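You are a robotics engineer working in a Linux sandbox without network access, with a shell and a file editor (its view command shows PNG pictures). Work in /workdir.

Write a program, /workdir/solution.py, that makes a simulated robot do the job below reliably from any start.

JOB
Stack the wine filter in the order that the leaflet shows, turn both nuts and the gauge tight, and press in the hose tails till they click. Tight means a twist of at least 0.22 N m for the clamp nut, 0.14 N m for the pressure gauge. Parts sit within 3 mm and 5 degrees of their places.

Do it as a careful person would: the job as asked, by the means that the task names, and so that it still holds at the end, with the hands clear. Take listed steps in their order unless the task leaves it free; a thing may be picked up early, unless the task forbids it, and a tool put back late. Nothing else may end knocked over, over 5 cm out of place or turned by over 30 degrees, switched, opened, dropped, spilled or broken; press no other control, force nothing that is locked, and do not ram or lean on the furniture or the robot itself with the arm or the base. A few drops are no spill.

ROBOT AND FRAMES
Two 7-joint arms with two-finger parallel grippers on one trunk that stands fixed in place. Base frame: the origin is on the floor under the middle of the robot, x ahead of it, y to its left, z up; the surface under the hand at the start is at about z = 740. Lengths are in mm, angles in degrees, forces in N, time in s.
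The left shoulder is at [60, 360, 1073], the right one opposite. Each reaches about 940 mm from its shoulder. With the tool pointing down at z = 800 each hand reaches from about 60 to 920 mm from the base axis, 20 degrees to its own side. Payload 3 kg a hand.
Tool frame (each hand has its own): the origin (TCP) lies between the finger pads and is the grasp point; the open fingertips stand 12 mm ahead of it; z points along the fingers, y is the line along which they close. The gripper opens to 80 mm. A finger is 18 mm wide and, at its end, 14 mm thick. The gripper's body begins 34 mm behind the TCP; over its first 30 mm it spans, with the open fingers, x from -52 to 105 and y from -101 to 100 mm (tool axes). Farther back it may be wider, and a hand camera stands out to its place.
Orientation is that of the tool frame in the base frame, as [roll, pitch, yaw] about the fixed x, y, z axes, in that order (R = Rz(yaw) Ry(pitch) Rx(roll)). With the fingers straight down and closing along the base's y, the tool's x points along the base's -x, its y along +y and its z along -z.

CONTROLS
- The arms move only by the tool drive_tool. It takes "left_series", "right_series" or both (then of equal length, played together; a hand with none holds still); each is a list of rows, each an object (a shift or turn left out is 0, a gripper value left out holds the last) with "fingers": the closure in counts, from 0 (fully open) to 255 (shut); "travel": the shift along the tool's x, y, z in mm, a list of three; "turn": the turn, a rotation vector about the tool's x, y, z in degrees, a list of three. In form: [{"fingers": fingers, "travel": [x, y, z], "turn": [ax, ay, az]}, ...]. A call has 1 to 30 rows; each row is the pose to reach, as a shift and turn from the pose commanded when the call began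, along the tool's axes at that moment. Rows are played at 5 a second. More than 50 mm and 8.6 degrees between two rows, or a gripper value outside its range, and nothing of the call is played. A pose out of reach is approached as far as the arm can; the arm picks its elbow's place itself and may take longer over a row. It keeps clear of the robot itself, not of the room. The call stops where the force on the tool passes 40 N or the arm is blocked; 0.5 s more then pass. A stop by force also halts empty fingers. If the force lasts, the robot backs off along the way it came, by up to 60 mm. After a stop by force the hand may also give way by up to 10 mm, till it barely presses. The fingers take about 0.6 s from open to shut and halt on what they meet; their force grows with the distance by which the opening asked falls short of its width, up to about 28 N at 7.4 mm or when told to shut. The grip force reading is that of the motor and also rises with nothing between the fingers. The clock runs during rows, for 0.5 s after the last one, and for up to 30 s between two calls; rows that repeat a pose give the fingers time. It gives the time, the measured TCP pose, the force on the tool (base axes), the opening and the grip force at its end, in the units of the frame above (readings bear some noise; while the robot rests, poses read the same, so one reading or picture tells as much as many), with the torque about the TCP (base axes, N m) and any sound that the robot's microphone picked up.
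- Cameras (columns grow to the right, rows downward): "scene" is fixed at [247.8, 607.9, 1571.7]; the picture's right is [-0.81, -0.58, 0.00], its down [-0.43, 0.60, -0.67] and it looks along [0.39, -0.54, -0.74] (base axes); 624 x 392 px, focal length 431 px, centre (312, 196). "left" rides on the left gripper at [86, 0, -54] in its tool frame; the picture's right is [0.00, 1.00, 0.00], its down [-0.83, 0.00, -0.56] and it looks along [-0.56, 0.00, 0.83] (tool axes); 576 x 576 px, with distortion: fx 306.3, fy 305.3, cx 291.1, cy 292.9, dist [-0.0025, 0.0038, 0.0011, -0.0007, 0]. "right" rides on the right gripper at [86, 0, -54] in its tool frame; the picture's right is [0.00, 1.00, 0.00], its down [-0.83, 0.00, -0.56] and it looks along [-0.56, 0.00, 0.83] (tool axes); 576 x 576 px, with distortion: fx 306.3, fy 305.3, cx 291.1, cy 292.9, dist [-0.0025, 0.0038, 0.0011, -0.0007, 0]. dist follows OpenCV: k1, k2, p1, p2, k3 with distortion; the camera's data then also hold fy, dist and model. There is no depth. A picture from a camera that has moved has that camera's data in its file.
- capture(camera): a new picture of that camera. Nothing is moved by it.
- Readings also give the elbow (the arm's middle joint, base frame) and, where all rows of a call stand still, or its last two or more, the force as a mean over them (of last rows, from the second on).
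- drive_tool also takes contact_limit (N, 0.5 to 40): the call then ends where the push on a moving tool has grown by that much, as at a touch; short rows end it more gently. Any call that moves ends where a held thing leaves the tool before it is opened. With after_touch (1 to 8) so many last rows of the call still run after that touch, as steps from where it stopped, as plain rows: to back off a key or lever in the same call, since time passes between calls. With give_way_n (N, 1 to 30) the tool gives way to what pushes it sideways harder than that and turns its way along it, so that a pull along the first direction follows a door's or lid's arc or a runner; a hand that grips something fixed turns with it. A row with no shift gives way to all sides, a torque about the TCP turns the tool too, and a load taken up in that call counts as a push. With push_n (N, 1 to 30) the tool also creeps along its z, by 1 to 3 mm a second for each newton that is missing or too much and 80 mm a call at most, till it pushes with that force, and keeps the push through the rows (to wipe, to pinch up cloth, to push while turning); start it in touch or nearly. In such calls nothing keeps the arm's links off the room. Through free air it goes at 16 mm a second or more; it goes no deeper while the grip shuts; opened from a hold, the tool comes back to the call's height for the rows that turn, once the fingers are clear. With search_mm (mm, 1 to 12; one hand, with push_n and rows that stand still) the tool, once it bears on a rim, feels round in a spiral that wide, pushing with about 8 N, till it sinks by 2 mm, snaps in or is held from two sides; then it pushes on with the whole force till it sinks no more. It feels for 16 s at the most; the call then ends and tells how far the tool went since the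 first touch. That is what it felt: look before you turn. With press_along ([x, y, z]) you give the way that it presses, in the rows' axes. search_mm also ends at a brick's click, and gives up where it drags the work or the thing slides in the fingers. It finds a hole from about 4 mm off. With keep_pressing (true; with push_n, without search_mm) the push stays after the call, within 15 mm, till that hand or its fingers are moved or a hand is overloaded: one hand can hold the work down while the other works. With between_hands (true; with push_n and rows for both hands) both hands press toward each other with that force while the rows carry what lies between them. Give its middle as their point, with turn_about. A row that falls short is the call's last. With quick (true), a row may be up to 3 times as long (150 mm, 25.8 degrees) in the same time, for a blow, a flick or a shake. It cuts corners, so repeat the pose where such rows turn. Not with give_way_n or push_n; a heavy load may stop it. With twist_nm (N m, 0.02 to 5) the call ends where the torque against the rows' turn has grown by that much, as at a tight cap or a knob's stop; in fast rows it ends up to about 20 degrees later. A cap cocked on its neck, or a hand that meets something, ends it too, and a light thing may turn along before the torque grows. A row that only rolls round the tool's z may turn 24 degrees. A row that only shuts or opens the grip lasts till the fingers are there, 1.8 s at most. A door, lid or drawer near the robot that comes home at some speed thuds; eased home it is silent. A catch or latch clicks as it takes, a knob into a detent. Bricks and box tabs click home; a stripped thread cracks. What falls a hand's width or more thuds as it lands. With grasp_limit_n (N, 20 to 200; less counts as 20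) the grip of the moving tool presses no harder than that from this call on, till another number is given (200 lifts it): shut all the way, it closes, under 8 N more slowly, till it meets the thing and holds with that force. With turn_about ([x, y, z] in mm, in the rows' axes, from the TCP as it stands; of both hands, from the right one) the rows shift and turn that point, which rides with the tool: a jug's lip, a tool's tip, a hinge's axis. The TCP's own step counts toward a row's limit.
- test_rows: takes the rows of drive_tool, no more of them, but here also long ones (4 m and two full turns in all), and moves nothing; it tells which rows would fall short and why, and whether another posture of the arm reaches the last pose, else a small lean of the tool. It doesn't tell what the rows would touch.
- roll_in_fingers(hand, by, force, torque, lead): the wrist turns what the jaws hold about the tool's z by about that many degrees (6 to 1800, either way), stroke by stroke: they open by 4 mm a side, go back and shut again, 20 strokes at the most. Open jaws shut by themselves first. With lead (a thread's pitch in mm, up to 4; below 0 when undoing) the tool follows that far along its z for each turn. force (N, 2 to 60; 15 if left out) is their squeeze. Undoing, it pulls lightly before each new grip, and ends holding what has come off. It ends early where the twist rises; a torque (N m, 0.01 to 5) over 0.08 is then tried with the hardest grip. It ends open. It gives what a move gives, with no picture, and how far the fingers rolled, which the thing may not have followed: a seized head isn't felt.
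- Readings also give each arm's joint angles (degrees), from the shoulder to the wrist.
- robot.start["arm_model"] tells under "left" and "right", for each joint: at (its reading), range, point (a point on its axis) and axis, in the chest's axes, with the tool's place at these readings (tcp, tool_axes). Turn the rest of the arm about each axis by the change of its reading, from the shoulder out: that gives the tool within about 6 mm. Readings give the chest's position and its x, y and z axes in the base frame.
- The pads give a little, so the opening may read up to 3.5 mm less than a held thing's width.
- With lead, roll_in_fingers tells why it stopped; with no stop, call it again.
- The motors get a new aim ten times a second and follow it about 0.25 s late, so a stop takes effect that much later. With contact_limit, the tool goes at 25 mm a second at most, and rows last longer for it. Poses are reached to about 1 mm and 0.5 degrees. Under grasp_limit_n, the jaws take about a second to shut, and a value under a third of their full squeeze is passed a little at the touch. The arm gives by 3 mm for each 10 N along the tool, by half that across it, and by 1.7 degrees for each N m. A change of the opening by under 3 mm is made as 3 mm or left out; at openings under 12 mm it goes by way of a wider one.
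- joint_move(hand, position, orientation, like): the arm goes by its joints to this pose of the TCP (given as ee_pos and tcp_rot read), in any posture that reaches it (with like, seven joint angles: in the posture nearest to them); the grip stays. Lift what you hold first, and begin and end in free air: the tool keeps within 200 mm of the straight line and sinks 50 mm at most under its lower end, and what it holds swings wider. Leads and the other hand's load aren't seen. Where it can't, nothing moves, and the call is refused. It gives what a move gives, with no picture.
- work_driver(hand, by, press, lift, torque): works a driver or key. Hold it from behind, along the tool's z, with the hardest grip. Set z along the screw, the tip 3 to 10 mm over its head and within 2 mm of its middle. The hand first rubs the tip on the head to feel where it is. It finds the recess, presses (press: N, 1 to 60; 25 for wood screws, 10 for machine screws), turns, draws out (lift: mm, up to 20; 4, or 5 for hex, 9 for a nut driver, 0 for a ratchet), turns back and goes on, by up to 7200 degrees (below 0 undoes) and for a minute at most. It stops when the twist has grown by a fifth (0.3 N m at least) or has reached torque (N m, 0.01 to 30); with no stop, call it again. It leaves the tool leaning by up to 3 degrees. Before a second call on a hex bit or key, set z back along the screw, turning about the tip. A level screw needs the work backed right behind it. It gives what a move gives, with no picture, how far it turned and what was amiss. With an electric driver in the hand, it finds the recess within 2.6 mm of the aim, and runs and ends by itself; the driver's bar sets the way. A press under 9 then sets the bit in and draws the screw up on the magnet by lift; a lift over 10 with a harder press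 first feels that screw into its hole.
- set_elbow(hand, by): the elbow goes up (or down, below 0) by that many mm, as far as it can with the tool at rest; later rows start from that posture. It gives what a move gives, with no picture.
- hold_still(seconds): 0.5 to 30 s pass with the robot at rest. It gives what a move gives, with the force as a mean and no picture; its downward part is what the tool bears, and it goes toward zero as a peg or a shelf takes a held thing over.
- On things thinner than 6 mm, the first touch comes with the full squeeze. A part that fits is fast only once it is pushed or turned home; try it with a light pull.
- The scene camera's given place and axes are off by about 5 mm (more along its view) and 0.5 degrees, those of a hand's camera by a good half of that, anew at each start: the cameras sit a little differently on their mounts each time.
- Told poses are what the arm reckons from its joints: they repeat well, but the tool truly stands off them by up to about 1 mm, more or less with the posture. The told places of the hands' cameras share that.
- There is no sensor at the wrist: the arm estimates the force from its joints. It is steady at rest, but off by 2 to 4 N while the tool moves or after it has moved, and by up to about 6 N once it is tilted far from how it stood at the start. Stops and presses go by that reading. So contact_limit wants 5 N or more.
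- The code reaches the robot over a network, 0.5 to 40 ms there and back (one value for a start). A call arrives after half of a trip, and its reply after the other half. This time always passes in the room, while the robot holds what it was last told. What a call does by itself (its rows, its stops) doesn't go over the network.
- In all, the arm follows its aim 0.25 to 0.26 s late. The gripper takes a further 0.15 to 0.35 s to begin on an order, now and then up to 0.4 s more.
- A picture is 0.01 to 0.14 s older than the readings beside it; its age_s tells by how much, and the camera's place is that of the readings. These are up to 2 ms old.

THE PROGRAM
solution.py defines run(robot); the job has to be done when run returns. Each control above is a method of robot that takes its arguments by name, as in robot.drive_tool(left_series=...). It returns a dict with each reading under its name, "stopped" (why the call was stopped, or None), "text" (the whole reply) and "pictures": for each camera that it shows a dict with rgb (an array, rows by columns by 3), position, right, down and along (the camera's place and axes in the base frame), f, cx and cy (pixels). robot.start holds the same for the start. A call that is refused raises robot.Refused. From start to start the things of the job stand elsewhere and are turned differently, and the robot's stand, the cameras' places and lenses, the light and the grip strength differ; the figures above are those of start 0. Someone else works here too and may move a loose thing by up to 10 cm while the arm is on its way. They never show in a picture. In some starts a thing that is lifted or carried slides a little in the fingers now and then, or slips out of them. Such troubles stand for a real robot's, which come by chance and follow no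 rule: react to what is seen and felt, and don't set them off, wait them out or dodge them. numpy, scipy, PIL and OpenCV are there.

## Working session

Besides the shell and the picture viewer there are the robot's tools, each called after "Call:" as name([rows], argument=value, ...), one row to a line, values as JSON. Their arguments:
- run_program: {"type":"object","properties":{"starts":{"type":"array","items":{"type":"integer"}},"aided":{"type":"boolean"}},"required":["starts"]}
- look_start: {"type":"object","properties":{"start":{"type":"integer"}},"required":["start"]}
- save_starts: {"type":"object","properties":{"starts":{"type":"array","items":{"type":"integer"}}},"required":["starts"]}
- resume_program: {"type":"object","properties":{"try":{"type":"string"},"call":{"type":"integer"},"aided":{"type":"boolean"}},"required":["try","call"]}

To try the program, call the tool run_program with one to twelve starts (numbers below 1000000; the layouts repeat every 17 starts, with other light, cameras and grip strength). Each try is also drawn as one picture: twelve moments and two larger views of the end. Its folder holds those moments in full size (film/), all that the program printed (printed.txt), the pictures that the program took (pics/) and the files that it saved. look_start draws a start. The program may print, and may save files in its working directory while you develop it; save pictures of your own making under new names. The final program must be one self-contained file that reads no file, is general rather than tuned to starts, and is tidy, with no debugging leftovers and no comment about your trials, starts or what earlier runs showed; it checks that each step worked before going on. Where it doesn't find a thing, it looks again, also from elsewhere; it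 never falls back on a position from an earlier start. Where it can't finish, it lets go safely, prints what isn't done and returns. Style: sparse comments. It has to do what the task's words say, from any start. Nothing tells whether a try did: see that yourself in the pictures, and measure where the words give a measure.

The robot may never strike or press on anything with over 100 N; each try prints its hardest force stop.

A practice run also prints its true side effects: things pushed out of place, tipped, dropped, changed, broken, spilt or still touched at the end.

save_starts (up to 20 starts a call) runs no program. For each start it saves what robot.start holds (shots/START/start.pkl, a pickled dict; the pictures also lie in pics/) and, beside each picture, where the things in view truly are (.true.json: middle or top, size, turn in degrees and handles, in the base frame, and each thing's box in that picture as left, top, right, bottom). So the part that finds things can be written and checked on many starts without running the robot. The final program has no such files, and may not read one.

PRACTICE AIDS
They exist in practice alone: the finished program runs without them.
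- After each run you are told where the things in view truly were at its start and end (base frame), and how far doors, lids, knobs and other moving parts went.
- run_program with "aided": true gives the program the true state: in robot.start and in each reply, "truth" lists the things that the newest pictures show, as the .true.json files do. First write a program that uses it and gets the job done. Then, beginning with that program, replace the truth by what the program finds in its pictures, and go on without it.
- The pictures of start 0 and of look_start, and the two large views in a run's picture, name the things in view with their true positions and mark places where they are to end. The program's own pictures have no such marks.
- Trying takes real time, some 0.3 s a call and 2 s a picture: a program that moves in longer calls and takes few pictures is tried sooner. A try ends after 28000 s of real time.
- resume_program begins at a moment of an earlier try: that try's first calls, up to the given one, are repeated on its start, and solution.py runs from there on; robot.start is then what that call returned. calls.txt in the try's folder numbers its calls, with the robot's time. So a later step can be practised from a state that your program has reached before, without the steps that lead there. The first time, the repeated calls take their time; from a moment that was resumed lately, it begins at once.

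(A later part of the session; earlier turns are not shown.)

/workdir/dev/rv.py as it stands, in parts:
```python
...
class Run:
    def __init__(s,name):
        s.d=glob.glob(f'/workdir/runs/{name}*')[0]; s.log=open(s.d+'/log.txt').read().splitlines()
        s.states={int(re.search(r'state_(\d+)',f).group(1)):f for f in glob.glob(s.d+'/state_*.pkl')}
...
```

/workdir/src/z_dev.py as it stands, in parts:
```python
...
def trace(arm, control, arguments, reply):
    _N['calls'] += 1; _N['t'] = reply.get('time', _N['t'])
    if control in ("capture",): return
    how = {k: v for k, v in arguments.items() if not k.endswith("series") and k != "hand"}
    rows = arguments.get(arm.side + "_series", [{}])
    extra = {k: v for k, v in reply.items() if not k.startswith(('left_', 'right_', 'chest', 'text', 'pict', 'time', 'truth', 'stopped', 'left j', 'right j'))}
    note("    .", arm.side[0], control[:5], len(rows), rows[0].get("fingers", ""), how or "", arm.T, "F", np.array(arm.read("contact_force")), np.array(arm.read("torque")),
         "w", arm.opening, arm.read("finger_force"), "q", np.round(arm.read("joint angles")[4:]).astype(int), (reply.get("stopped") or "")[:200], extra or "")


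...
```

```bash
cd /workdir; grep -H -E "stopped in row|blocked|40 N" runs/023_*/log.txt | grep -v "changed by as much" | sed -e 's/runs\/023_start//' -e 's/\/log.txt//' | cut -c1-330
```

```text
122:[309|468]     . r drive 2  {'push_n': 8, 'search_mm': 2.5, 'press_along': [0.003490651415223732, 0.0017453177327606492, 0.9999923845803572]} [612.4 165.1 861.6]y30.2l[-0.14  0.04] F [2.2 0.4 1.7] [-0.13  0.19  0.2 ] w 19.80 43.50 q [-47  69  32] stopped in row 2 (right hand): it sank and bears again, or is held from two side
125:[257|397]     . r drive 1 80  [612.   -0.7 844.8]y45.3l[ 0.71 -1.27] F [-0.9 -0.5  1.9] [-0.14 -0.02  0.  ] w 55.10 0.10 q [-22  42   2] stopped in row 1 (right hand): the force on the tool passed its limit at 40 N (the readings are from after the stop); the commanded pose is now the measured one {'stops so far': '1, the har
125:[258|399]     . r drive 5   [611.8  -0.3 914.1]y45.3l[ 0.71 -1.41] F [-1.8 -0.3  1.8] [-0.12 -0.02  0.06] w 51.00 0.00 q [-19  49  -1]  {'stops so far': '1, the hardest at 40 N'}
125:[260|400]     . r drive 1   [611.7  -1.2 954. ]y45.3l[ 0.71 -1.41] F [-1.1 -1.1  0.9] [-0.09  0.01  0.07] w 51.00 0.10 q [-16  53  -2]  {'stops so far': '1, the hardest at 40 N'}
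125:[261|404]     . r drive 15   [ 399.8 -519.5 1060.8]y0.1l[ 0.3 -0.2] F [-0.3  0.4  1.2] [-0.26  0.1  -0.05] w 51.00 0.20 q [  1  60 -26]  {'stops so far': '1, the hardest at 40 N'}
125:[263|410]     . l drive 25 13  [ 599.3 -158.2  868.5]y-157.3l[-0.08  0.18] F [-0.5 -0.4  0.8] [-0.03 -0.09 -0.2 ] w 75.60 0.10 q [  23   60 -124]  {'stops so far': '1, the hardest at 40 N'}
125:[265|413]     . l drive 4   [ 601.3 -159.5  796.9]y-157.3l[ 0.06 -0.41] F [ 0.2  1.7 -1.5] [-0.26 -0.09 -0.12] w 75.60 0.10 q [  23   54 -124]  {'stops so far': '1, the hardest at 40 N'}
125:[267|414]     . l drive 2   [ 600.6 -158.6  778.8]y-157.3l[0.2 0.3] F [-0.5  1.3 -1.1] [-0.22 -0.3  -0.17] w 75.60 0.00 q [  25   54 -125]  {'stops so far': '1, the hardest at 40 N'}
125:[268|416]     . l drive 3  {'contact_limit': 8} [ 600.1 -159.   754.3]y-157.3l[0.2 0.3] F [-1.1  1.3  2.3] [-0.19 -0.27 -0.04] w 75.60 0.00 q [  25   52 -125]  {'stops so far': '1, the hardest at 40 N'}
125:[269|417]     . l drive 1 255  [ 600.  -159.   754.4]y-157.3l[0.29 0.34] F [-1.5  1.4  2.6] [-0.17 -0.21 -0.06] w 57.50 43.60 q [  25   52 -125]  {'stops so far': '1, the hardest at 40 N'}
125:[270|419]     . l drive 19   [ 600.3 -158.9  928.9]y-157.3l[0.37 0.15] F [0.8 0.4 1.8] [-0.11  0.01 -0.11] w 5.40 0.00 q [  21   66 -123] stopped in row 5 (left hand): the held thing left the tool; the commanded pose is now the measured one {'stops so far': '1, the hardest at 40 N'}
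125:[270|419] SETBACK the left arm was stopped: stopped in row 5 (left hand): the held thing left the tool; the commanded pose is now the measured one
125:[271|420]     . l drive 1   [ 600.5 -158.4  954.3]y-157.3l[0.46 0.19] F [-0.4  0.  -0.6] [-0.11 -0.18 -0.12] w 0.00 33.30 q [  20   68 -123]  {'stops so far': '1, the hardest at 40 N'}
125:[272|425]     . l drive 19 0  [ 563.5 -115.2  983.9]y-50.1l[-0.08 -0.06] F [ 1.1  0.6 -0.8] [-0.22  0.   -0.03] w 79.90 0.10 q [ 30  66 -23]  {'stops so far': '1, the hardest at 40 N'}
125:[274|429]     . l drive 18 0  [ 605.9 -152.4  989.8]y50.1l[-11.71   9.53] F [-0.3  2.2 -0.8] [-0.3  -0.14 -0.02] w 79.90 0.20 q [52 81 70]  {'stops so far': '1, the hardest at 40 N'}
125:[276|435]     . l drive 13 0  [595.9   0.6 948.8]y-0.1l[-0.02 -9.9 ] F [ 1.2 -1.8  0.9] [0.1  0.04 0.03] w 79.90 0.00 q [37 47 12]  {'stops so far': '1, the hardest at 40 N'}
125:[278|439]     . l drive 13 0  [605.4 -14.7 947.8]y60.2l[ 8.71 -5.11] F [-0.7 -0.3 -0.7] [ 0.01 -0.12 -0.14] w 79.90 0.00 q [42 65 72]  {'stops so far': '1, the hardest at 40 N'}
125:[282|443]     . l drive 9 13  [ 597.3 -173.8  869.1]y33.2l[0.22 0.03] F [ 0.1 -0.1 -0.4] [-0.13 -0.1  -0.09] w 75.90 0.10 q [48 69 58]  {'stops so far': '1, the hardest at 40 N'}
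125:[284|446]     . l drive 4   [ 598.7 -172.   796.7]y33.1l[-0.08  0.31] F [-0.9  0.3  1.2] [-0.2  -0.14 -0.15] w 75.90 0.00 q [50 64 58]  {'stops so far': '1, the hardest at 40 N'}
125:[286|447]     . l drive 2   [ 598.1 -172.5  777.9]y33.1l[ 0.19 -0.11] F [-0.5  0.6 -1.6] [-0.24 -0.1  -0.13] w 75.90 0.00 q [50 62 58]  {'stops so far': '1, the hardest at 40 N'}
125:[287|448]     . l drive 3  {'contact_limit': 8} [ 598.  -173.   754.7]y33.1l[ 0.11 -0.17] F [0.3 0.6 1.3] [-0.17 -0.07 -0.02] w 75.90 0.00 q [52 61 58]  {'stops so far': '1, the hardest at 40 N'}
125:[288|450]     . l drive 1 255  [ 598.1 -172.9  754.9]y33.2l[ 0.11 -0.17] F [1.1 1.2 1.1] [-0.28 -0.04  0.01] w 57.50 43.80 q [52 61 58]  {'stops so far': '1, the hardest at 40 N'}
125:[289|455]     . l drive 22   [612.6  -0.6 954.3]y-74.9l[-0.22  0.04] F [-0.8  1.4 -2.1] [-0.22 -0.19 -0.01] w 57.50 43.80 q [ 28  58 -59]  {'stops so far': '1, the hardest at 40 N'}
125:[291|457]     . l drive 4   [613.4   0.3 908.4]y-74.9l[-0.22  0.04] F [ 0.4  0.9 -3. ] [-0.17 -0.04 -0.07] w 57.50 44.20 q [ 32  54 -61]  {'stops so far': '1, the hardest at 40 N'}
125:[293|458]     . l drive 2   [613.5   0.5 903.8]y-75.4l[-0.22  0.05] F [-0.9  0.8 -3.2] [-0.13 -0.17 -0.02] w 57.50 43.40 q [ 32  54 -62]  {'stops so far': '1, the hardest at 40 N'}
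125:[294|459]     . l drive 2   [612.5  -0.2 901. ]y-75.4l[-0.22  0.05] F [-0.2 -0.2 -1.9] [ 0.02 -0.11 -0.01] w 57.50 44.50 q [ 32  54 -62]  {'stops so far': '1, the hardest at 40 N'}
125:[295|460]     . l drive 2   [613.9  -0.4 898.3]y-75.4l[-0.22  0.05] F [ 0.2 -0.3 -3.3] [ 0.    0.01 -0.02] w 57.50 43.80 q [ 32  53 -62]  {'stops so far': '1, the hardest at 40 N'}
125:[296|461]     . l drive 2   [612.4   0.1 896.4]y-75.4l[-0.22  0.05] F [-1.1  1.4 -2.1] [-0.17 -0.13 -0.02] w 57.50 44.20 q [ 32  53 -62]  {'stops so far': '1, the hardest at 40 N'}
125:[297|462]     . l drive 2   [613.4  -0.5 896.1]y-75.4l[-0.22  0.05] F [-0.7  0.7 -1.6] [-0.11 -0.13 -0.01] w 57.50 44.60 q [ 32  53 -62]  {'stops so far': '1, the hardest at 40 N'}
125:[298|463]     . l drive 2   [613.8  -0.3 898.2]y-75.4l[-0.22  0.05] F [-0.2  0.2 -1.9] [-0.04 -0.13 -0.04] w 57.50 44.00 q [ 32  53 -62]  {'stops so far': '1, the hardest at 40 N'}
125:[299|464]     . l drive 2   [613.6  -0.3 896.2]y-75.4l[-0.22  0.05] F [-1.5 -0.2 -2.4] [ 0.   -0.29  0.  ] w 57.50 44.10 q [ 32  53 -62]  {'stops so far': '1, the hardest at 40 N'}
125:[300|464]     . l drive 2   [613.2   0.5 895.6]y-75.4l[-0.22  0.05] F [-0.9 -0.3 -2.2] [-0.01 -0.27 -0.01] w 57.50 44.00 q [ 32  53 -62]  {'stops so far': '1, the hardest at 40 N'}
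125:[302|470]     . l drive 1 45  [613.5  -0.1 846.9]y-75.4l[-0.29 -0.08] F [ 0.8  0.6 -0.1] [-0.15  0.05 -0.05] w 65.60 0.10 q [ 35  48 -63]  {'stops so far': '1, the hardest at 40 N'}
125:[303|471]     . l drive 5   [613.1   0.4 913.8]y-75.4l[-0.29 -0.08] F [ 1.1  0.4 -0.1] [-0.18  0.03 -0.08] w 65.60 0.00 q [ 30  54 -60]  {'stops so far': '1, the hardest at 40 N'}
125:[305|472]     . l drive 1   [613.3  -0.2 954.7]y-75.4l[-0.29 -0.08] F [-1.2  1.5 -0.2] [-0.25 -0.23 -0.05] w 65.60 0.10 q [ 28  58 -59]  {'stops so far': '1, the hardest at 40 N'}
125:[306|481]     . l drive 15   [ 397.9  520.2 1059. ]y-0.2l[-0.  -0.3] F [-0.7  0.   0.1] [ 0.   -0.19 -0.02] w 65.60 0.00 q [-38  72   6]  {'stops so far': '1, the hardest at 40 N'}
125:[308|485]     . r drive 17 128  [ 745.7 -467.1  870.2]y89.9l[0.  0.2] F [-1.2 -0.1  1.3] [-0.06 -0.12  0.13] w 40.00 0.00 q [ -6  49 -96]  {'stops so far': '1, the hardest at 40 N'}
125:[310|488]     . r drive 4   [ 744.9 -463.   797.3]y89.9l[-0.1 -0.3] F [-1.2 -0.4  1.1] [ 0.01 -0.1   0.14] w 40.00 0.00 q [ -7  42 -94]  {'stops so far': '1, the hardest at 40 N'}
125:[312|489]     . r drive 2   [ 745.1 -462.9  778.7]y90.4l[ 0.3 -0.1] F [-1.6 -0.3  0.9] [-0.08 -0.16  0.18] w 40.00 0.10 q [ -7  41 -95]  {'stops so far': '1, the hardest at 40 N'}
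125:[313|491]     . r drive 3  {'contact_limit': 8} [ 745.  -463.6  754.8]y90.4l[ 0.3 -0.1] F [-1.3  1.   1.3] [-0.29 -0.06  0.26] w 40.00 0.30 q [ -7  40 -95]  {'stops so far': '1, the hardest at 40 N'}
125:[314|492]     . r drive 1 255  [ 745.  -463.7  754.7]y90.4l[ 0.3 -0.1] F [-1.2  1.   1.2] [-0.28 -0.05  0.25] w 21.10 43.80 q [ -7  40 -95]  {'stops so far': '1, the hardest at 40 N'}
125:[315|496]     . r drive 20   [615.7  66.  953.7]y30.0l[0.07 0.27] F [-0.2 -0.6  1.1] [-0.01  0.12  0.11] w 21.10 44.00 q [-7 59 11]  {'stops so far': '1, the hardest at 40 N'}
125:[317|498]     . r drive 4   [612.3  64.2 908.7]y30.0l[-0.61  0.46] F [-0.6  0.4  1.3] [-0.13  0.02  0.14] w 21.10 44.20 q [-8 54 12]  {'stops so far': '1, the hardest at 40 N'}
125:[319|499]     . r drive 2   [611.7  64.6 903.8]y30.0l[-0.75  1.3 ] F [-0.8 -0.2  1.6] [-0.02 -0.1   0.19] w 21.10 44.20 q [-8 55 12]  {'stops so far': '1, the hardest at 40 N'}
125:[320|500]     . r drive 2   [611.7  64.5 901.2]y30.0l[-0.75  1.3 ] F [-1.5  0.4  1.4] [-0.05 -0.09  0.23] w 21.10 43.90 q [-8 55 12]  {'stops so far': '1, the hardest at 40 N'}
125:[321|501]     . r drive 2   [611.6  64.6 899. ]y30.0l[-0.75  1.3 ] F [-0.6  0.   1.7] [-0.15 -0.02  0.24] w 21.10 43.50 q [-8 55 12]  {'stops so far': '1, the hardest at 40 N'}
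125:[322|504]     . r drive 10  {'contact_limit': 7} [612.2  64.8 861. ]y30.0l[-0.65  1.13] F [-0.1  1.2  6.5] [-0.06 -0.29  0.22] w 21.10 44.00 q [-8 51 12]  {'stops so far': '1, the hardest at 40 N'}
125:[323|506]     . r drive 1 159  [612.2  64.8 860.9]y30.0l[-0.65  1.13] F [-1.8  0.2  2.3] [-0.12 -0.26  0.22] w 30.00 0.00 q [-8 51 12]  {'stops so far': '1, the hardest at 40 N'}
125:[324|508]     . r drive 5   [611.4  65.1 911.5]y30.0l[-0.75  1.3 ] F [0.  0.3 1.7] [-0.15 -0.01 -0.1 ] w 30.00 0.00 q [-7 56 12]  {'stops so far': '1, the hardest at 40 N'}
125:[326|509]     . r drive 1   [611.4  64.6 955.6]y30.0l[-0.75  1.3 ] F [-1.9  1.3  1.5] [-0.21 -0.16 -0.01] w 30.00 0.10 q [-7 61 11]  {'stops so far': '1, the hardest at 40 N'}
125:[328|516]     . r drive 19 128  [ 495.1 -552.   869.4]y15.1l[0.1  0.03] F [-0.9  0.1  0.6] [-0.1  -0.07  0.18] w 40.20 0.00 q [  5  29 -42]  {'stops so far': '1, the hardest at 40 N'}
125:[330|518]     . r drive 4   [ 494.9 -547.7  796.8]y15.1l[0.1  0.03] F [-2.1  0.3  2.5] [-0.16 -0.25  0.06] w 40.20 0.10 q [ 12  19 -47]  {'stops so far': '1, the hardest at 40 N'}
125:[332|520]     . r drive 2   [ 495.  -548.3  778.8]y15.1l[0.1  0.03] F [-0.1  0.3  1.4] [-0.08  0.02  0.11] w 40.20 0.10 q [ 13  17 -48]  {'stops so far': '1, the hardest at 40 N'}
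125:[333|521]     . r drive 3  {'contact_limit': 8} [ 495.7 -548.5  754.9]y15.1l[0.1  0.03] F [-1.5 -1.   1.7] [-0.07 -0.07  0.32] w 40.20 0.00 q [ 14  14 -49]  {'stops so far': '1, the hardest at 40 N'}
125:[334|522]     . r drive 1 255  [ 495.6 -548.5  754.9]y15.1l[ 0. -0.] F [-1.5 -0.7  1.8] [-0.1  -0.07  0.32] w 21.10 44.00 q [ 14  14 -49]  {'stops so far': '1, the hardest at 40 N'}
125:[335|527]     . r drive 19   [614.2 -63.8 953.6]y29.8l[-0.26 -0.15] F [-1.1  0.3 -0.2] [-0.21 -0.01  0.17] w 21.10 43.40 q [-5 51  1]  {'stops so far': '1, the hardest at 40 N'}
125:[337|528]     . r drive 4   [612.  -65.3 908.6]y30.4l[-0.33  0.96] F [0.3 0.3 0.9] [-0.12  0.04  0.15] w 21.10 44.10 q [-4 47  0]  {'stops so far': '1, the hardest at 40 N'}
125:[339|530]     . r drive 2   [612.1 -65.3 903.9]y29.8l[-0.46  0.2 ] F [-0.7  0.   1.5] [-0.17 -0.17  0.13] w 21.10 43.90 q [-4 46  1]  {'stops so far': '1, the hardest at 40 N'}
125:[340|530]     . r drive 2   [611.9 -65.1 901.7]y29.8l[-0.46  0.2 ] F [-1.2 -0.4  1.6] [-0.14 -0.18  0.09] w 21.10 43.50 q [-4 45  1]  {'stops so far': '1, the hardest at 40 N'}
125:[341|531]     . r drive 2   [611.9 -65.  899.9]y29.8l[-0.46  0.2 ] F [-1.7 -0.8  2.5] [-0.11 -0.12  0.19] w 21.10 44.30 q [-4 45  1]  {'stops so far': '1, the hardest at 40 N'}
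125:[342|535]     . r drive 11  {'contact_limit': 7} [612.4 -65.  860.8]y29.8l[-0.36  0.02] F [0.  0.7 5.8] [-0.01 -0.18  0.19] w 21.10 44.30 q [-5 41  2]  {'stops so far': '1, the hardest at 40 N'}
125:[343|536]     . r drive 1 159  [611.6 -65.6 858.5]y29.8l[-0.36  0.02] F [-1.  -0.2  1.6] [-0.02 -0.02  0.26] w 30.00 0.00 q [-5 40  2]  {'stops so far': '1, the hardest at 40 N'}
125:[344|538]     . r drive 5   [611.9 -64.7 913.8]y29.9l[-0.51  0.28] F [-0.9 -0.5 -0.4] [ 0.06 -0.1   0.01] w 30.00 0.00 q [-4 47  1]  {'stops so far': '1, the hardest at 40 N'}
125:[346|539]     . r drive 1   [612.1 -65.6 955.7]y29.9l[-0.51  0.28] F [ 0.3 -0.1  0.1] [-0.1   0.17  0.12] w 30.00 0.00 q [-4 52  1]  {'stops so far': '1, the hardest at 40 N'}
125:[348|544]     . r drive 12 92  [ 832.4 -307.5  870.7]y45.1l[ 0.21 -0.07] F [-0.5  0.9  1.5] [-0.18 -0.04  0.16] w 51.00 0.10 q [ -3  62 -40]  {'stops so far': '1, the hardest at 40 N'}
125:[350|546]     . r drive 4   [ 831.3 -305.4  799.1]y45.0l[-0.21 -0.07] F [-0.9 -0.3  1.7] [-0.06 -0.13 -0.09] w 51.00 0.10 q [ -4  57 -39]  {'stops so far': '1, the hardest at 40 N'}
125:[352|547]     . r drive 2   [ 831.8 -306.   781.1]y45.0l[0.21 0.21] F [-1.1 -0.8  0.9] [ 0.01 -0.09  0.25] w 51.00 0.00 q [ -4  57 -40]  {'stops so far': '1, the hardest at 40 N'}
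125:[353|549]     . r drive 3  {'contact_limit': 8} [ 832.4 -306.2  757. ]y45.0l[0.21 0.21] F [-0.1  0.7  1.3] [-0.24  0.09  0.35] w 51.00 0.00 q [ -4  56 -40]  {'stops so far': '1, the hardest at 40 N'}
125:[354|550]     . r drive 1 255  [ 832.3 -306.2  756.9]y45.1l[0.21 0.21] F [-0.1  0.6  1.6] [-0.24  0.08  0.35] w 32.90 43.90 q [ -4  56 -40]  {'stops so far': '1, the hardest at 40 N'}
125:[355|555]     . r drive 18   [612.4  66.1 954.3]y30.0l[-0.17 -0.1 ] F [-1.7  0.7  1.3] [-0.22 -0.17  0.01] w 32.90 43.40 q [-6 58 11]  {'stops so far': '1, the hardest at 40 N'}
125:[357|556]     . r drive 4   [613.7  65.3 915. ]y30.1l[ 0.6  -0.23] F [ 0.8 -0.9  1.1] [0.01 0.08 0.11] w 32.90 42.80 q [-6 53 11]  {'stops so far': '1, the hardest at 40 N'}
125:[359|557]     . r drive 2   [612.8  65.2 910.8]y30.1l[ 0.16 -0.48] F [-0.1  0.9  0.3] [-0.29  0.16  0.12] w 32.90 43.70 q [-6 53 11]  {'stops so far': '1, the hardest at 40 N'}
125:[360|558]     . r drive 2   [612.5  65.2 906.9]y30.1l[ 0.16 -0.48] F [-0.7  1.2  0.9] [-0.29  0.08  0.28] w 32.90 43.60 q [-6 52 11]  {'stops so far': '1, the hardest at 40 N'}
125:[361|559]     . r drive 2   [613.3  65.7 905.7]y30.1l[ 0.16 -0.48] F [-0.7  0.3  1.4] [-0.18 -0.03  0.31] w 32.90 43.10 q [-6 52 11]  {'stops so far': '1, the hardest at 40 N'}
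125:[362|560]     . r drive 2   [613.   65.7 903.6]y30.1l[ 0.16 -0.48] F [-1.2  0.6  1.9] [-0.32 -0.05  0.28] w 32.90 43.40 q [-6 52 11]  {'stops so far': '1, the hardest at 40 N'}
125:[363|561]     . r drive 2   [612.3  65.  902.7]y30.1l[ 0.16 -0.48] F [-2.1  0.6  2.1] [-0.24 -0.07  0.18] w 32.90 42.90 q [-6 52 11]  {'stops so far': '1, the hardest at 40 N'}
125:[364|562]     . r drive 2   [612.9  65.6 904.4]y30.1l[ 0.16 -0.48] F [-1.3 -0.1  1. ] [-0.1  -0.06  0.  ] w 32.90 43.30 q [-6 52 11]  {'stops so far': '1, the hardest at 40 N'}
125:[366|566]     . r drive 1 124  [613.1  65.6 891.5]y30.1l[ 0.16 -0.48] F [-0.3  0.3  1.5] [-0.14  0.03  0.34] w 40.80 0.00 q [-7 51 11]  {'stops so far': '1, the hardest at 40 N'}
125:[367|567]     . r drive 5   [613.4  65.6 942. ]y30.1l[ 0.16 -0.48] F [ 0.2 -0.4  0.9] [-0.04  0.01  0.01] w 40.80 0.00 q [-6 56 11]  {'stops so far': '1, the hardest at 40 N'}
< truncated lines 80-951 >
...t at 40 N'}
133:[424|614]     . l drive 16   [613.  200.4 954.4]y-52.7l[-0.1 -0.2] F [-0.3 -1.6 -0.2] [0.26 0.08 0.1 ] w 38.90 44.20 q [ 46  60 -66]  {'stops so far': '1, the hardest at 40 N'}
133:[426|616]     . l drive 5   [613.4 200.  902.9]y-52.7l[0.92 0.45] F [-0.7 -1.6  0.1] [0.11 0.04 0.22] w 38.90 44.20 q [ 49  56 -68]  {'stops so far': '1, the hardest at 40 N'}
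133:[428|617]     . l drive 2   [612.9 199.1 898.9]y-52.2l[0.24 0.18] F [ 1.1 -0.4  0.9] [0.07 0.21 0.11] w 38.90 44.30 q [ 50  56 -68]  {'stops so far': '1, the hardest at 40 N'}
133:[429|618]     . l drive 2   [613.6 199.2 895.8]y-52.3l[0.24 0.18] F [ 0.8 -2.8  0.5] [0.32 0.13 0.06] w 38.90 44.20 q [ 51  55 -68]  {'stops so far': '1, the hardest at 40 N'}
133:[430|619]     . l drive 2   [613.6 199.3 893.8]y-52.2l[0.24 0.18] F [ 0.1 -0.8  0.7] [0.09 0.09 0.16] w 38.90 44.00 q [ 51  55 -69]  {'stops so far': '1, the hardest at 40 N'}
133:[431|620]     . l drive 2   [613.2 200.2 891.5]y-52.2l[0.24 0.18] F [ 0.7 -0.6  0.9] [0.02 0.14 0.19] w 38.90 43.70 q [ 51  55 -69]  {'stops so far': '1, the hardest at 40 N'}
133:[432|621]     . l drive 2   [613.3 199.2 891.1]y-52.3l[0.24 0.18] F [ 0.4 -1.3  2. ] [0.07 0.1  0.17] w 38.90 43.50 q [ 51  55 -69]  {'stops so far': '1, the hardest at 40 N'}
133:[433|622]     . l drive 2   [613.9 199.9 892.7]y-52.3l[0.24 0.18] F [-1.3 -0.9  1.4] [ 0.04 -0.03  0.11] w 38.90 44.00 q [ 51  55 -69]  {'stops so far': '1, the hardest at 40 N'}
133:[434|622]     . l drive 2   [613.6 200.  891.3]y-52.3l[0.24 0.18] F [-0.6 -2.1  1.7] [0.21 0.1  0.18] w 38.90 43.50 q [ 51  55 -69]  {'stops so far': '1, the hardest at 40 N'}
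133:[435|623]     . l drive 2   [613.6 200.  891.4]y-52.3l[0.24 0.18] F [-0.6 -2.1  1.7] [0.2  0.11 0.17] w 38.90 43.70 q [ 51  55 -69]  {'stops so far': '1, the hardest at 40 N'}
133:[436|625]     . l drive 6  {'contact_limit': 7} [613.6 199.6 884.9]y-52.2l[ 0.28 -0.04] F [-3.2 -1.6  6.1] [ 0.23 -0.12  0.27] w 38.90 43.80 q [ 52  54 -69]  {'stops so far': '1, the hardest at 40 N'}
133:[437|627]     . l drive 1 102  [613.5 199.6 884.9]y-52.2l[ 0.26 -0.18] F [-0.7 -1.5  1.5] [ 0.2  -0.04  0.26] w 47.80 0.00 q [ 52  54 -69]  {'stops so far': '1, the hardest at 40 N'}
133:[438|628]     . l drive 5   [613.3 200.  932.2]y-52.2l[ 0.26 -0.18] F [0.1 0.4 0.8] [0.02 0.23 0.13] w 47.80 0.20 q [ 47  58 -67]  {'stops so far': '1, the hardest at 40 N'}
133:[440|630]     . l drive 4 77  [613.3 199.5 930.2]y-45.4l[0.14 0.28] F [-0.7  0.   0.4] [0.11 0.03 0.17] w 55.80 0.00 q [ 48  59 -60]  {'stops so far': '1, the hardest at 40 N'}
133:[443|632]     . l drive 1   [612.9 200.1 955. ]y-45.4l[0.07 0.21] F [-0.7 -1.6  2. ] [0.4  0.07 0.03] w 55.80 0.10 q [ 46  61 -59]  {'stops so far': '1, the hardest at 40 N'}
133:[444|664]     . l drive 11   [ 399.2  518.6 1059.1]y0.3l[-0.1 -0.3] F [ 0.6 -1.3  0.9] [0.24 0.16 0.22] w 55.80 0.10 q [ 37  72 -56]  {'stops so far': '1, the hardest at 40 N'}
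133:[446|669]     . r drive 19 129  [695.2  45.6 869.7]y100.4l[-9.87 -1.61] F [0.  0.6 0.6] [ 0.04 -0.17  0.05] w 39.70 0.10 q [-40  73 -50]  {'stops so far': '1, the hardest at 40 N'}
133:[448|670]     . r drive 4   [696.8  46.5 797.1]y99.8l[-9.76 -1.69] F [-0.7  0.9  0. ] [-0.02 -0.08  0.08] w 39.70 0.00 q [-41  67 -49]  {'stops so far': '1, the hardest at 40 N'}
133:[450|671]     . r drive 2   [696.3  45.4 778.2]y99.8l[-9.76 -1.69] F [-0.8  0.8  0.9] [-0.02 -0.02  0.1 ] w 39.70 0.10 q [-44  67 -48]  {'stops so far': '1, the hardest at 40 N'}
133:[451|673]     . r drive 3  {'contact_limit': 8} [696.5  45.5 754.7]y99.8l[-9.76 -1.69] F [-0.2  2.6  1. ] [-0.29 -0.04  0.15] w 39.70 0.00 q [-44  66 -48]  {'stops so far': '1, the hardest at 40 N'}
133:[452|674]     . r drive 1 255  [696.5  45.5 754.6]y99.8l[-9.76 -1.69] F [-0.2  2.6  1.1] [-0.31 -0.04  0.15] w 20.50 44.60 q [-44  66 -48]  {'stops so far': '1, the hardest at 40 N'}
133:[453|679]     . r drive 20   [400.2   0.7 788.8]y45.0l[-7.43  6.72] F [ 0.   1.6 -0.3] [-0.26 -0.02  0.07] w 20.50 43.50 q [-30  39  23]  {'stops so far': '1, the hardest at 40 N'}
133:[455|680]     . r drive 2   [400.3  -0.2 766.4]y45.1l[-6.45  6.85] F [-0.8  1.7  0.3] [-0.01 -0.16  0.16] w 20.50 43.80 q [-32  36  24]  {'stops so far': '1, the hardest at 40 N'}
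133:[457|684]     . r drive 1 161  [400.6  -0.6 754.7]y45.1l[-6.45  6.85] F [-0.9  1.5  1.5] [-0.14 -0.2   0.27] w 29.40 0.10 q [-34  35  24]  {'stops so far': '1, the hardest at 40 N'}
133:[458|684]     . r drive 2   [399.8  -0.6 804.3]y45.1l[-6.37  6.78] F [-0.3  1.1  1.2] [ 0.06 -0.08 -0.09] w 29.40 0.10 q [-28  39  21]  {'stops so far': '1, the hardest at 40 N'}
133:[459|692]     . r drive 17   [ 400.3 -519.7 1061.3]y0.1l[-0.1  0.1] F [0.9 0.3 0.4] [-0.1   0.08  0.06] w 29.40 0.10 q [  4  60 -28]  {'stops so far': '1, the hardest at 40 N'}
133:[461|698]     . l drive 23 129  [400.4   0.6 871.2]y-135.0l[-21.36  21.21] F [ 2.1 -1.   1.2] [ 0.15  0.08 -0.2 ] w 39.80 0.00 q [  66   62 -143]  {'stops so far': '1, the hardest at 40 N'}
133:[463|699]     . l drive 4   [405.5  -3.  798.6]y-134.9l[-21.32  21.1 ] F [ 0.6 -1.1  0.6] [0.03 0.17 0.1 ] w 39.80 0.00 q [  76   62 -150]  {'stops so far': '1, the hardest at 40 N'}
133:[465|700]     . l drive 2   [404.7  -5.8 780. ]y-135.0l[-21.29  21.14] F [0.4 0.2 0.7] [-0.06  0.13  0.11] w 39.80 0.10 q [  79   62 -152]  {'stops so far': '1, the hardest at 40 N'}
133:[466|702]     . l drive 3  {'contact_limit': 8} [405.6  -5.6 756. ]y-135.0l[-21.29  21.14] F [ 1.6 -2.2  0.3] [ 0.18  0.1  -0.03] w 39.80 0.00 q [  81   62 -154]  {'stops so far': '1, the hardest at 40 N'}
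133:[467|703]     . l drive 1 255  [405.6  -5.7 755.9]y-134.8l[-20.89  21.26] F [ 1.  -1.8 -0.2] [ 0.14  0.03 -0.07] w 20.60 44.10 q [  81   62 -153]  {'stops so far': '1, the hardest at 40 N'}
133:[468|708]     . l drive 23   [543.  251.  954.5]y-157.7l[ 22.71 -55.43] F [-1.7 -1.8  1.4] [0.07 0.24 0.26] w 20.50 43.70 q [  28  -21 -135]  {'stops so far': '1, the hardest at 40 N'}
133:[470|710]     . l drive 7   [543.4 249.5 812.3]y-157.0l[ 20.65 -50.77] F [ 0.  -1.5  2.1] [0.27 0.38 0.39] w 20.50 43.90 q [  26  -31 -122]  {'stops so far': '1, the hardest at 40 N'}
133:[472|712]     . l drive 2   [543.2 249.4 805.7]y-156.8l[ 21.52 -53.78] F [ 0.1 -2.5  2.8] [0.07 0.37 0.56] w 20.50 43.90 q [  30  -33 -120]  {'stops so far': '1, the hardest at 40 N'}
133:[473|712]     . l drive 2   [542.3 248.8 802.1]y-156.7l[ 21.61 -53.74] F [ 0.  -1.6  0.8] [0.05 0.13 0.45] w 20.50 43.90 q [  30  -33 -120]  {'stops so far': '1, the hardest at 40 N'}
133:[474|713]     . l drive 2   [543.2 249.4 800.2]y-156.7l[ 21.61 -53.74] F [ 0.6 -1.4  0.8] [0.04 0.1  0.42] w 20.50 44.20 q [  30  -33 -120]  {'stops so far': '1, the hardest at 40 N'}
133:[475|714]     . l drive 2   [542.5 249.7 798.5]y-156.8l[ 21.52 -53.78] F [-0.6 -2.4  1.1] [0.23 0.12 0.51] w 20.50 44.10 q [  30  -33 -120]  {'stops so far': '1, the hardest at 40 N'}
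133:[476|715]     . l drive 2   [541.4 249.3 797.3]y-156.8l[ 21.52 -53.78] F [-0.4 -3.1  2.4] [0.18 0.29 0.47] w 20.50 44.00 q [  30  -33 -119]  {'stops so far': '1, the hardest at 40 N'}
133:[477|716]     . l drive 2   [542.5 249.6 799.4]y-156.7l[ 21.61 -53.74] F [-0.4 -2.4  1.8] [0.12 0.33 0.39] w 20.50 44.00 q [  30  -33 -120]  {'stops so far': '1, the hardest at 40 N'}
133:[478|717]     . l drive 2   [542.9 248.5 798.5]y-156.8l[ 21.52 -53.78] F [-0.2 -1.7  3.4] [0.05 0.46 0.32] w 20.50 44.10 q [  30  -33 -119]  {'stops so far': '1, the hardest at 40 N'}
133:[479|718]     . l drive 2   [542.5 249.6 797.5]y-156.8l[ 21.52 -53.78] F [-1.1 -1.7  2.3] [0.12 0.26 0.28] w 20.50 44.40 q [  30  -33 -119]  {'stops so far': '1, the hardest at 40 N'}
133:[481|728]     . l drive 2  {'push_n': 8, 'search_mm': 2.5, 'press_along': [-0.850811109424051, -0.021088119282574036, 0.5250483285429439]} [542.1 249.8 790.4]y-157.2l[ 21.43 -53.91] F [0.2 0.1 3.9] [-0.13  0.23  0.21] w 20.50 44.50 q [  27  -33 -114] stopped in row 2 (left hand): it sank and bears again, or is held from two 
133:[482|730]     . l drive 7  {'contact_limit': 22} [542.3 249.8 786. ]y-157.1l[ 21.52 -54.21] F [ 0.7 -0.4 21.7] [-0.14  0.3   0.55] w 20.50 43.50 q [  26  -33 -112]  {'heard': 'snap', 'stops so far': '1, the hardest at 40 N'}
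133:[483|732]     . l drive 1 161  [542.4 249.8 786.1]y-157.2l[ 21.47 -54.01] F [ 0.3 -1.4  3.2] [-0.19  0.26  0.57] w 29.40 0.10 q [  25  -32 -112]  {'stops so far': '1, the hardest at 40 N'}
133:[484|734]     . l drive 6   [542.1 250.3 907.3]y-157.3l[ 21.31 -53.85] F [ 0.3 -2.9  2.6] [0.14 0.38 0.45] w 29.40 0.00 q [  21  -26 -125]  {'stops so far': '1, the hardest at 40 N'}
133:[485|740]     . l drive 29 0  [531.3 251.8 875.7]y-0.1l[ -0.02 -10.1 ] F [ 0.  -1.4  1.9] [0.23 0.18 0.07] w 80.00 0.10 q [ 68  38 -32]  {'stops so far': '1, the hardest at 40 N'}
133:[487|742]     . l drive 2   [531.5 251.7 955.5]y-0.2l[ -0.04 -10.2 ] F [-0.9 -1.7 -0.4] [ 0.24 -0.01  0.06] w 80.00 0.00 q [ 57  47 -26]  {'stops so far': '1, the hardest at 40 N'}
133:[488|745]     . l drive 9   [ 399.3  519.5 1059.5]y0.3l[-0.1 -0. ] F [-0.4 -0.3  1.1] [0.12 0.07 0.21] w 80.00 0.00 q [ 32  68 -51]  {'stops so far': '1, the hardest at 40 N'}
133:[490|749]     . r drive 16 129  [ 811.2 -284.7  871.1]y28.0l[ 14.27 -26.62] F [1.2 1.  1.2] [-0.22  0.15  0.01] w 39.50 0.10 q [  9  13 -36]  {'stops so far': '1, the hardest at 40 N'}
133:[492|751]     . r drive 4   [ 812.  -282.1  798.2]y27.6l[ 13.76 -26.32] F [1.3 1.7 1.5] [-0.3   0.22 -0.14] w 39.50 0.00 q [  8   8 -37]  {'stops so far': '1, the hardest at 40 N'}
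133:[494|752]     . r drive 2   [ 811.  -283.   780.1]y27.6l[ 13.94 -26.9 ] F [0.5 2.4 0.5] [-0.44  0.04 -0.16] w 39.50 0.00 q [  8   6 -37]  {'stops so far': '1, the hardest at 40 N'}
133:[495|753]     . r drive 3  {'contact_limit': 8} [ 810.8 -283.1  756.4]y27.6l[ 13.94 -26.9 ] F [0.9 1.6 1.2] [-0.29  0.16 -0.27] w 39.50 0.10 q [  8   5 -38]  {'stops so far': '1, the hardest at 40 N'}
133:[496|755]     . r drive 1 255  [ 810.8 -283.1  756.3]y27.6l[ 13.94 -26.9 ] F [0.9 1.6 1.2] [-0.29  0.16 -0.28] w 20.60 43.70 q [  8   5 -38]  {'stops so far': '1, the hardest at 40 N'}
133:[497|761]     . r drive 28   [542.7 148.3 955.4]y180.0l[ -0.14 -59.7 ] F [-0.3  0.9  1.3] [-0.32  0.08 -0.2 ] w 20.60 44.00 q [-53  16 -67]  {'stops so far': '1, the hardest at 40 N'}
133:[499|763]     . r drive 7   [543.1 147.8 810.3]y179.8l[  0.06 -61.2 ] F [0.8 1.8 1.9] [-0.26  0.23 -0.32] w 20.60 43.50 q [-54   9 -49]  {'stops so far': '1, the hardest at 40 N'}
133:[501|764]     . r drive 2   [542.8 148.9 806.4]y-180.0l[ -0.3 -61.4] F [0.8 2.  2. ] [-0.28  0.18 -0.34] w 20.60 43.90 q [-54  10 -49]  {'stops so far': '1, the hardest at 40 N'}
133:[502|765]     . r drive 2   [543.1 147.8 803. ]y-180.0l[ -0.3 -61.4] F [0.9 2.1 0.7] [-0.2   0.11 -0.37] w 20.60 44.30 q [-54   9 -49]  {'stops so far': '1, the hardest at 40 N'}
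133:[503|766]     . r drive 2   [541.9 148.1 800.5]y-179.9l[ -0.18 -61.4 ] F [0.7 2.  0.7] [-0.26  0.16 -0.31] w 20.60 44.30 q [-54   9 -49]  {'stops so far': '1, the hardest at 40 N'}
133:[504|767]     . r drive 2   [543.  148.6 799.5]y-179.9l[ -0.18 -61.4 ] F [1.2 1.6 0.8] [-0.25  0.11 -0.3 ] w 20.60 44.20 q [-54   9 -49]  {'stops so far': '1, the hardest at 40 N'}
133:[505|768]     . r drive 2   [542.8 148.4 797.2]y-179.9l[ -0.18 -61.4 ] F [0.9 2.2 0.8] [-0.27  0.1  -0.28] w 20.60 43.90 q [-54   9 -48]  {'stops so far': '1, the hardest at 40 N'}
133:[507|774]     . r drive 2  {'push_n': 8, 'search_mm': 2.5, 'press_along': [-0.8779829754279804, -0.00417732149110129, 0.47867363082145054]} [541.5 148.2 790.8]y-180.0l[  0.14 -62.  ] F [1.4 1.6 1.9] [-0.35  0.09 -0.27] w 20.60 43.90 q [-54   9 -46] stopped in row 2 (right hand): it sank and bears again, or is held from two s
133:[508|776]     . r drive 7  {'contact_limit': 22} [541.8 148.1 785.5]y179.9l[  0.04 -62.1 ] F [ 0.5  0.6 14.3] [-0.52 -0.06 -0.36] w 20.60 44.00 q [-54   9 -46]  {'heard': 'snap', 'stops so far': '1, the hardest at 40 N'}
133:[509|778]     . r drive 1 161  [541.8 148.1 785.5]y179.9l[  0.03 -62.  ] F [0.6 2.1 2.2] [-0.45 -0.06 -0.33] w 29.60 0.10 q [-54   9 -46]  {'stops so far': '1, the hardest at 40 N'}
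133:[510|779]     . r drive 6   [541.5 147.7 908.7]y179.8l[ -0.08 -62.  ] F [1.2 1.3 2.3] [-0.33  0.23 -0.28] w 29.60 0.00 q [-58  13 -57]  {'stops so far': '1, the hardest at 40 N'}
133:[511|785]     . r drive 24 0  [540.1 133.7 875.6]y60.0l[ 8.49 -4.9 ] F [-1.3  1.7  1.3] [-0.29 -0.09  0.03] w 79.70 0.00 q [ 24  36 -30]  {'stops so far': '1, the hardest at 40 N'}
133:[513|786]     . r drive 2   [540.2 134.1 954.8]y60.0l[ 8.49 -4.9 ] F [-0.7  1.9  0.4] [-0.23 -0.09 -0.08] w 79.70 0.00 q [ 21  44 -27]  {'stops so far': '1, the hardest at 40 N'}
133:[514|790]     . r drive 17   [ 401.  -520.3 1058. ]y0.4l[0.2 0.1] F [0.2 1.8 1.6] [-0.34 -0.11  0.13] w 79.70 0.00 q [-31  68   0]  {'stops so far': '1, the hardest at 40 N'}
134:[234|357]     . l drive 21   [568.8 378.6 956. ]y-67.9l[-0.22  0.02] F [1.  0.1 0.3] [ 0.25 -0.18 -0.12] w 0.00 28.30 q [  65   75 -113] stopped in row 14 (left hand): the held thing left the tool; the commanded pose is now the measured one {'heard': 'thud'}
134:[234|357] SETBACK the left arm was stopped: stopped in row 14 (left hand): the held thing left the tool; the commanded pose is now the measured one
134:[251|388]     . l drive 14   [558.  435.7 878.3]y-64.6l[-0.31  0.19] F [ 0.4 -0.5  0.8] [ 0.19 -0.09 -0.08] w 0.00 26.20 q [  69   64 -118] stopped in row 4 (left hand): the held thing left the tool; the commanded pose is now the measured one 
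134:[251|388] SETBACK the left arm was stopped: stopped in row 4 (left hand): the held thing left the tool; the commanded pose is now the measured one
134:[497|807]     . r drive 2  {'push_n': 8, 'search_mm': 2.5, 'press_along': [-0.8821268660176678, -0.006576352827465548, 0.47096596886965864]} [543.  253.2 789.7]y172.7l[ -9.02 -61.46] F [ 0.9 -5.8  0.6] [ 0.4  -0.24  0.31] w 20.60 36.90 q [-74  52 -55] stopped in row 2 (right hand): it sank and bears again, or is held from tw
134:[526|854]     . r drive 2  {'push_n': 8, 'search_mm': 2.5, 'press_along': [-0.9055687990111396, 0.0007403672853152233, 0.424198776652886]} [542.2 147.9 790.3]y-179.9l[  0.4 -65.2] F [ 1.7 -3.9 -0.1] [ 0.31 -0.21  0.1 ] w 20.60 37.00 q [-99  41 -31] stopped in row 2 (right hand): it sank and bears again, or is held from two s
135:[451|692]     . l drive 2  {'push_n': 8, 'search_mm': 2.5, 'press_along': [-0.8201518758737721, -0.006989906613766944, 0.5721031740047101]} [545.3 101.  791. ]y-157.3l[ 20.89 -51.42] F [-2.2  0.1  1.2] [-0.04 -0.01 -0.29] w 20.70 34.90 q [-122   79  -37] stopped in row 2 (left hand): it sank and bears again, or is held from 
135:[478|744]     . r drive 2  {'push_n': 8, 'search_mm': 2.5, 'press_along': [-0.8201518758737721, 0.010983737449690329, 0.572040433896389]} [544.5  -0.8 791.5]y179.6l[  0.44 -55.31] F [2.4 1.7 0.4] [-0.2   0.05  0.05] w 20.70 35.50 q [ -1 -20 -96] stopped in row 2 (right hand): it sank and bears again, or is held from two side
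```

```bash
cd /workdir; sed -i "s/'stops so far': '[^']*'//" runs/023_*/log.txt; sed -i "s/'truth', 'stopped',/'truth', 'stopped', 'stops so',/" src/z_dev.py
for r in 125 129 130 133; do echo "== $r"; grep -B3 "passed its limit" runs/023_start$r/log.txt | sed -e 's/ q \[[^]]*\]//' -e 's/(the readings.*//' -e 's/stopped in row \([0-9]*\) ([a-z]* hand): the force on the tool changed by as much as was asked.*/TOUCH \1/' | cut -c1-190 | head -12; done
```

```text
== 125
[254|394]     . r drive 1 80  [612.3  -0.4 844.6]y45.3l[ 0.29 -1.27] F [ 0.  -1.4  3.1] [-0.01  0.17  0.07] w 54.80 0.10  
[255|395]     . r drive 1  {'contact_limit': 5} [612.3  -0.4 844.6]y45.3l[ 0.29 -1.27] F [-0.2 -1.6  2.8] [0.01 0.13 0.07] w 54.80 0.10  
[256|396]     . r drive 1 118  [611.6  -0.3 844.8]y45.3l[ 0.57 -1.55] F [-1.1 -0.1  4.8] [ 0.08  0.14 -0.02] w 42.90 0.50  
[257|397]     . r drive 1 80  [612.   -0.7 844.8]y45.3l[ 0.71 -1.27] F [-0.9 -0.5  1.9] [-0.14 -0.02  0.  ] w 55.10 0.10 stopped in row 1 (right hand): the force on the tool passed its limit
== 129
[202|327]     . r drive 1 80  [614.3   0.7 814.7]y44.9l[-2.4   2.27] F [-0.7  0.6  0.5] [-0.09 -0.01 -0.01] w 55.40 0.10  
[203|328]     . r drive 1  {'contact_limit': 5} [614.4   0.8 814.7]y44.9l[-2.33  2.34] F [-0.9  0.1  2.4] [-0.01  0.03  0.  ] w 55.40 0.00  
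[204|329]     . r drive 1 118  [614.2   1.5 814.6]y44.9l[-2.54  2.27] F [-1.5  0.9  3.2] [ 0.07  0.04 -0.03] w 42.70 0.00  
[205|330]     . r drive 1 80  [614.5   0.5 814.5]y44.9l[-2.4   2.41] F [-0.4 -0.2  0.4] [-0.03  0.   -0.08] w 50.60 0.10 stopped in row 1 (right hand): the force on the tool passed its limit
== 130
[56|112]     . l drive 2   [613.3 149.7 798.9]y-30.1l[0.46 0.2 ] F [-0.6 -0.4  0.1] [ 0.17 -0.14  0.03] w 45.30 18.30  
[57|113]     . l drive 2   [612.7 150.4 796.7]y-30.1l[0.46 0.2 ] F [-0.3 -0.4  0.1] [ 0.2   0.01 -0.04] w 45.30 18.50  
[57|113]   over [-0.12  0.15  4.99] [ 0.19 -0.01 -0.03]
[58|115]     . l drive 10  {'contact_limit': 7} [612.3 150.  784.7]y-30.1l[0.46 0.2 ] F [-1.1 -1.3  0.6] [ 0.05  0.01 -0.13] w 45.30 18.30 stopped in row 8 (left hand): the force on the tool
--
[172|257]     . l drive 2   [612.7 149.7 820.5]y-44.9l[-0.14 -0.28] F [-0.6 -0.6 -0.5] [ 0.11 -0.07 -0.01] w 66.00 0.00  {}
[173|258]     . l drive 2   [613.6 150.4 820.6]y-44.9l[-0.14 -0.28] F [-0.6 -1.  -1. ] [ 0.3  -0.1  -0.03] w 66.00 0.10  {}
[174|259]     . l drive 4  {'contact_limit': 5} [613.7 150.6 814.7]y-44.9l[-0.14 -0.28] F [ 0.1 -0.9 -0.8] [0.08 0.   0.  ] w 66.00 0.00  {}
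[175|260]     . l drive 1 118  [613.7 150.8 814.6]y-44.9l[-0.07 -0.35] F [-0.1 -0.8 -1.1] [ 0.2   0.01 -0.1 ] w 49.50 6.10 stopped in row 1 (left hand): the force on the tool passed its limi
== 133
[63|115]   down [-0.43  0.23 11.13] [ 0.25 -0.08  0.25]
[64|116]     . l drive 1 80  [612.3 200.3 784.7]y-29.9l[0.04 0.67] F [-0.4 -0.9  1.8] [0.21 0.05 0.08] w 55.40 0.00  
[65|117]     . l drive 1  {'contact_limit': 5} [612.5 200.  784.6]y-29.7l[0.12 0.62] F [-1.7  0.6  3.3] [0.26 0.   0.14] w 55.50 0.40  
[66|118]     . l drive 1 118  [612.5 200.  784.6]y-29.5l[0.48 0.65] F [ 1.5 -1.   2.4] [0.27 0.19 0.05] w 46.60 0.10 stopped in row 1 (left hand): the force on the tool passed its limit at 4
```

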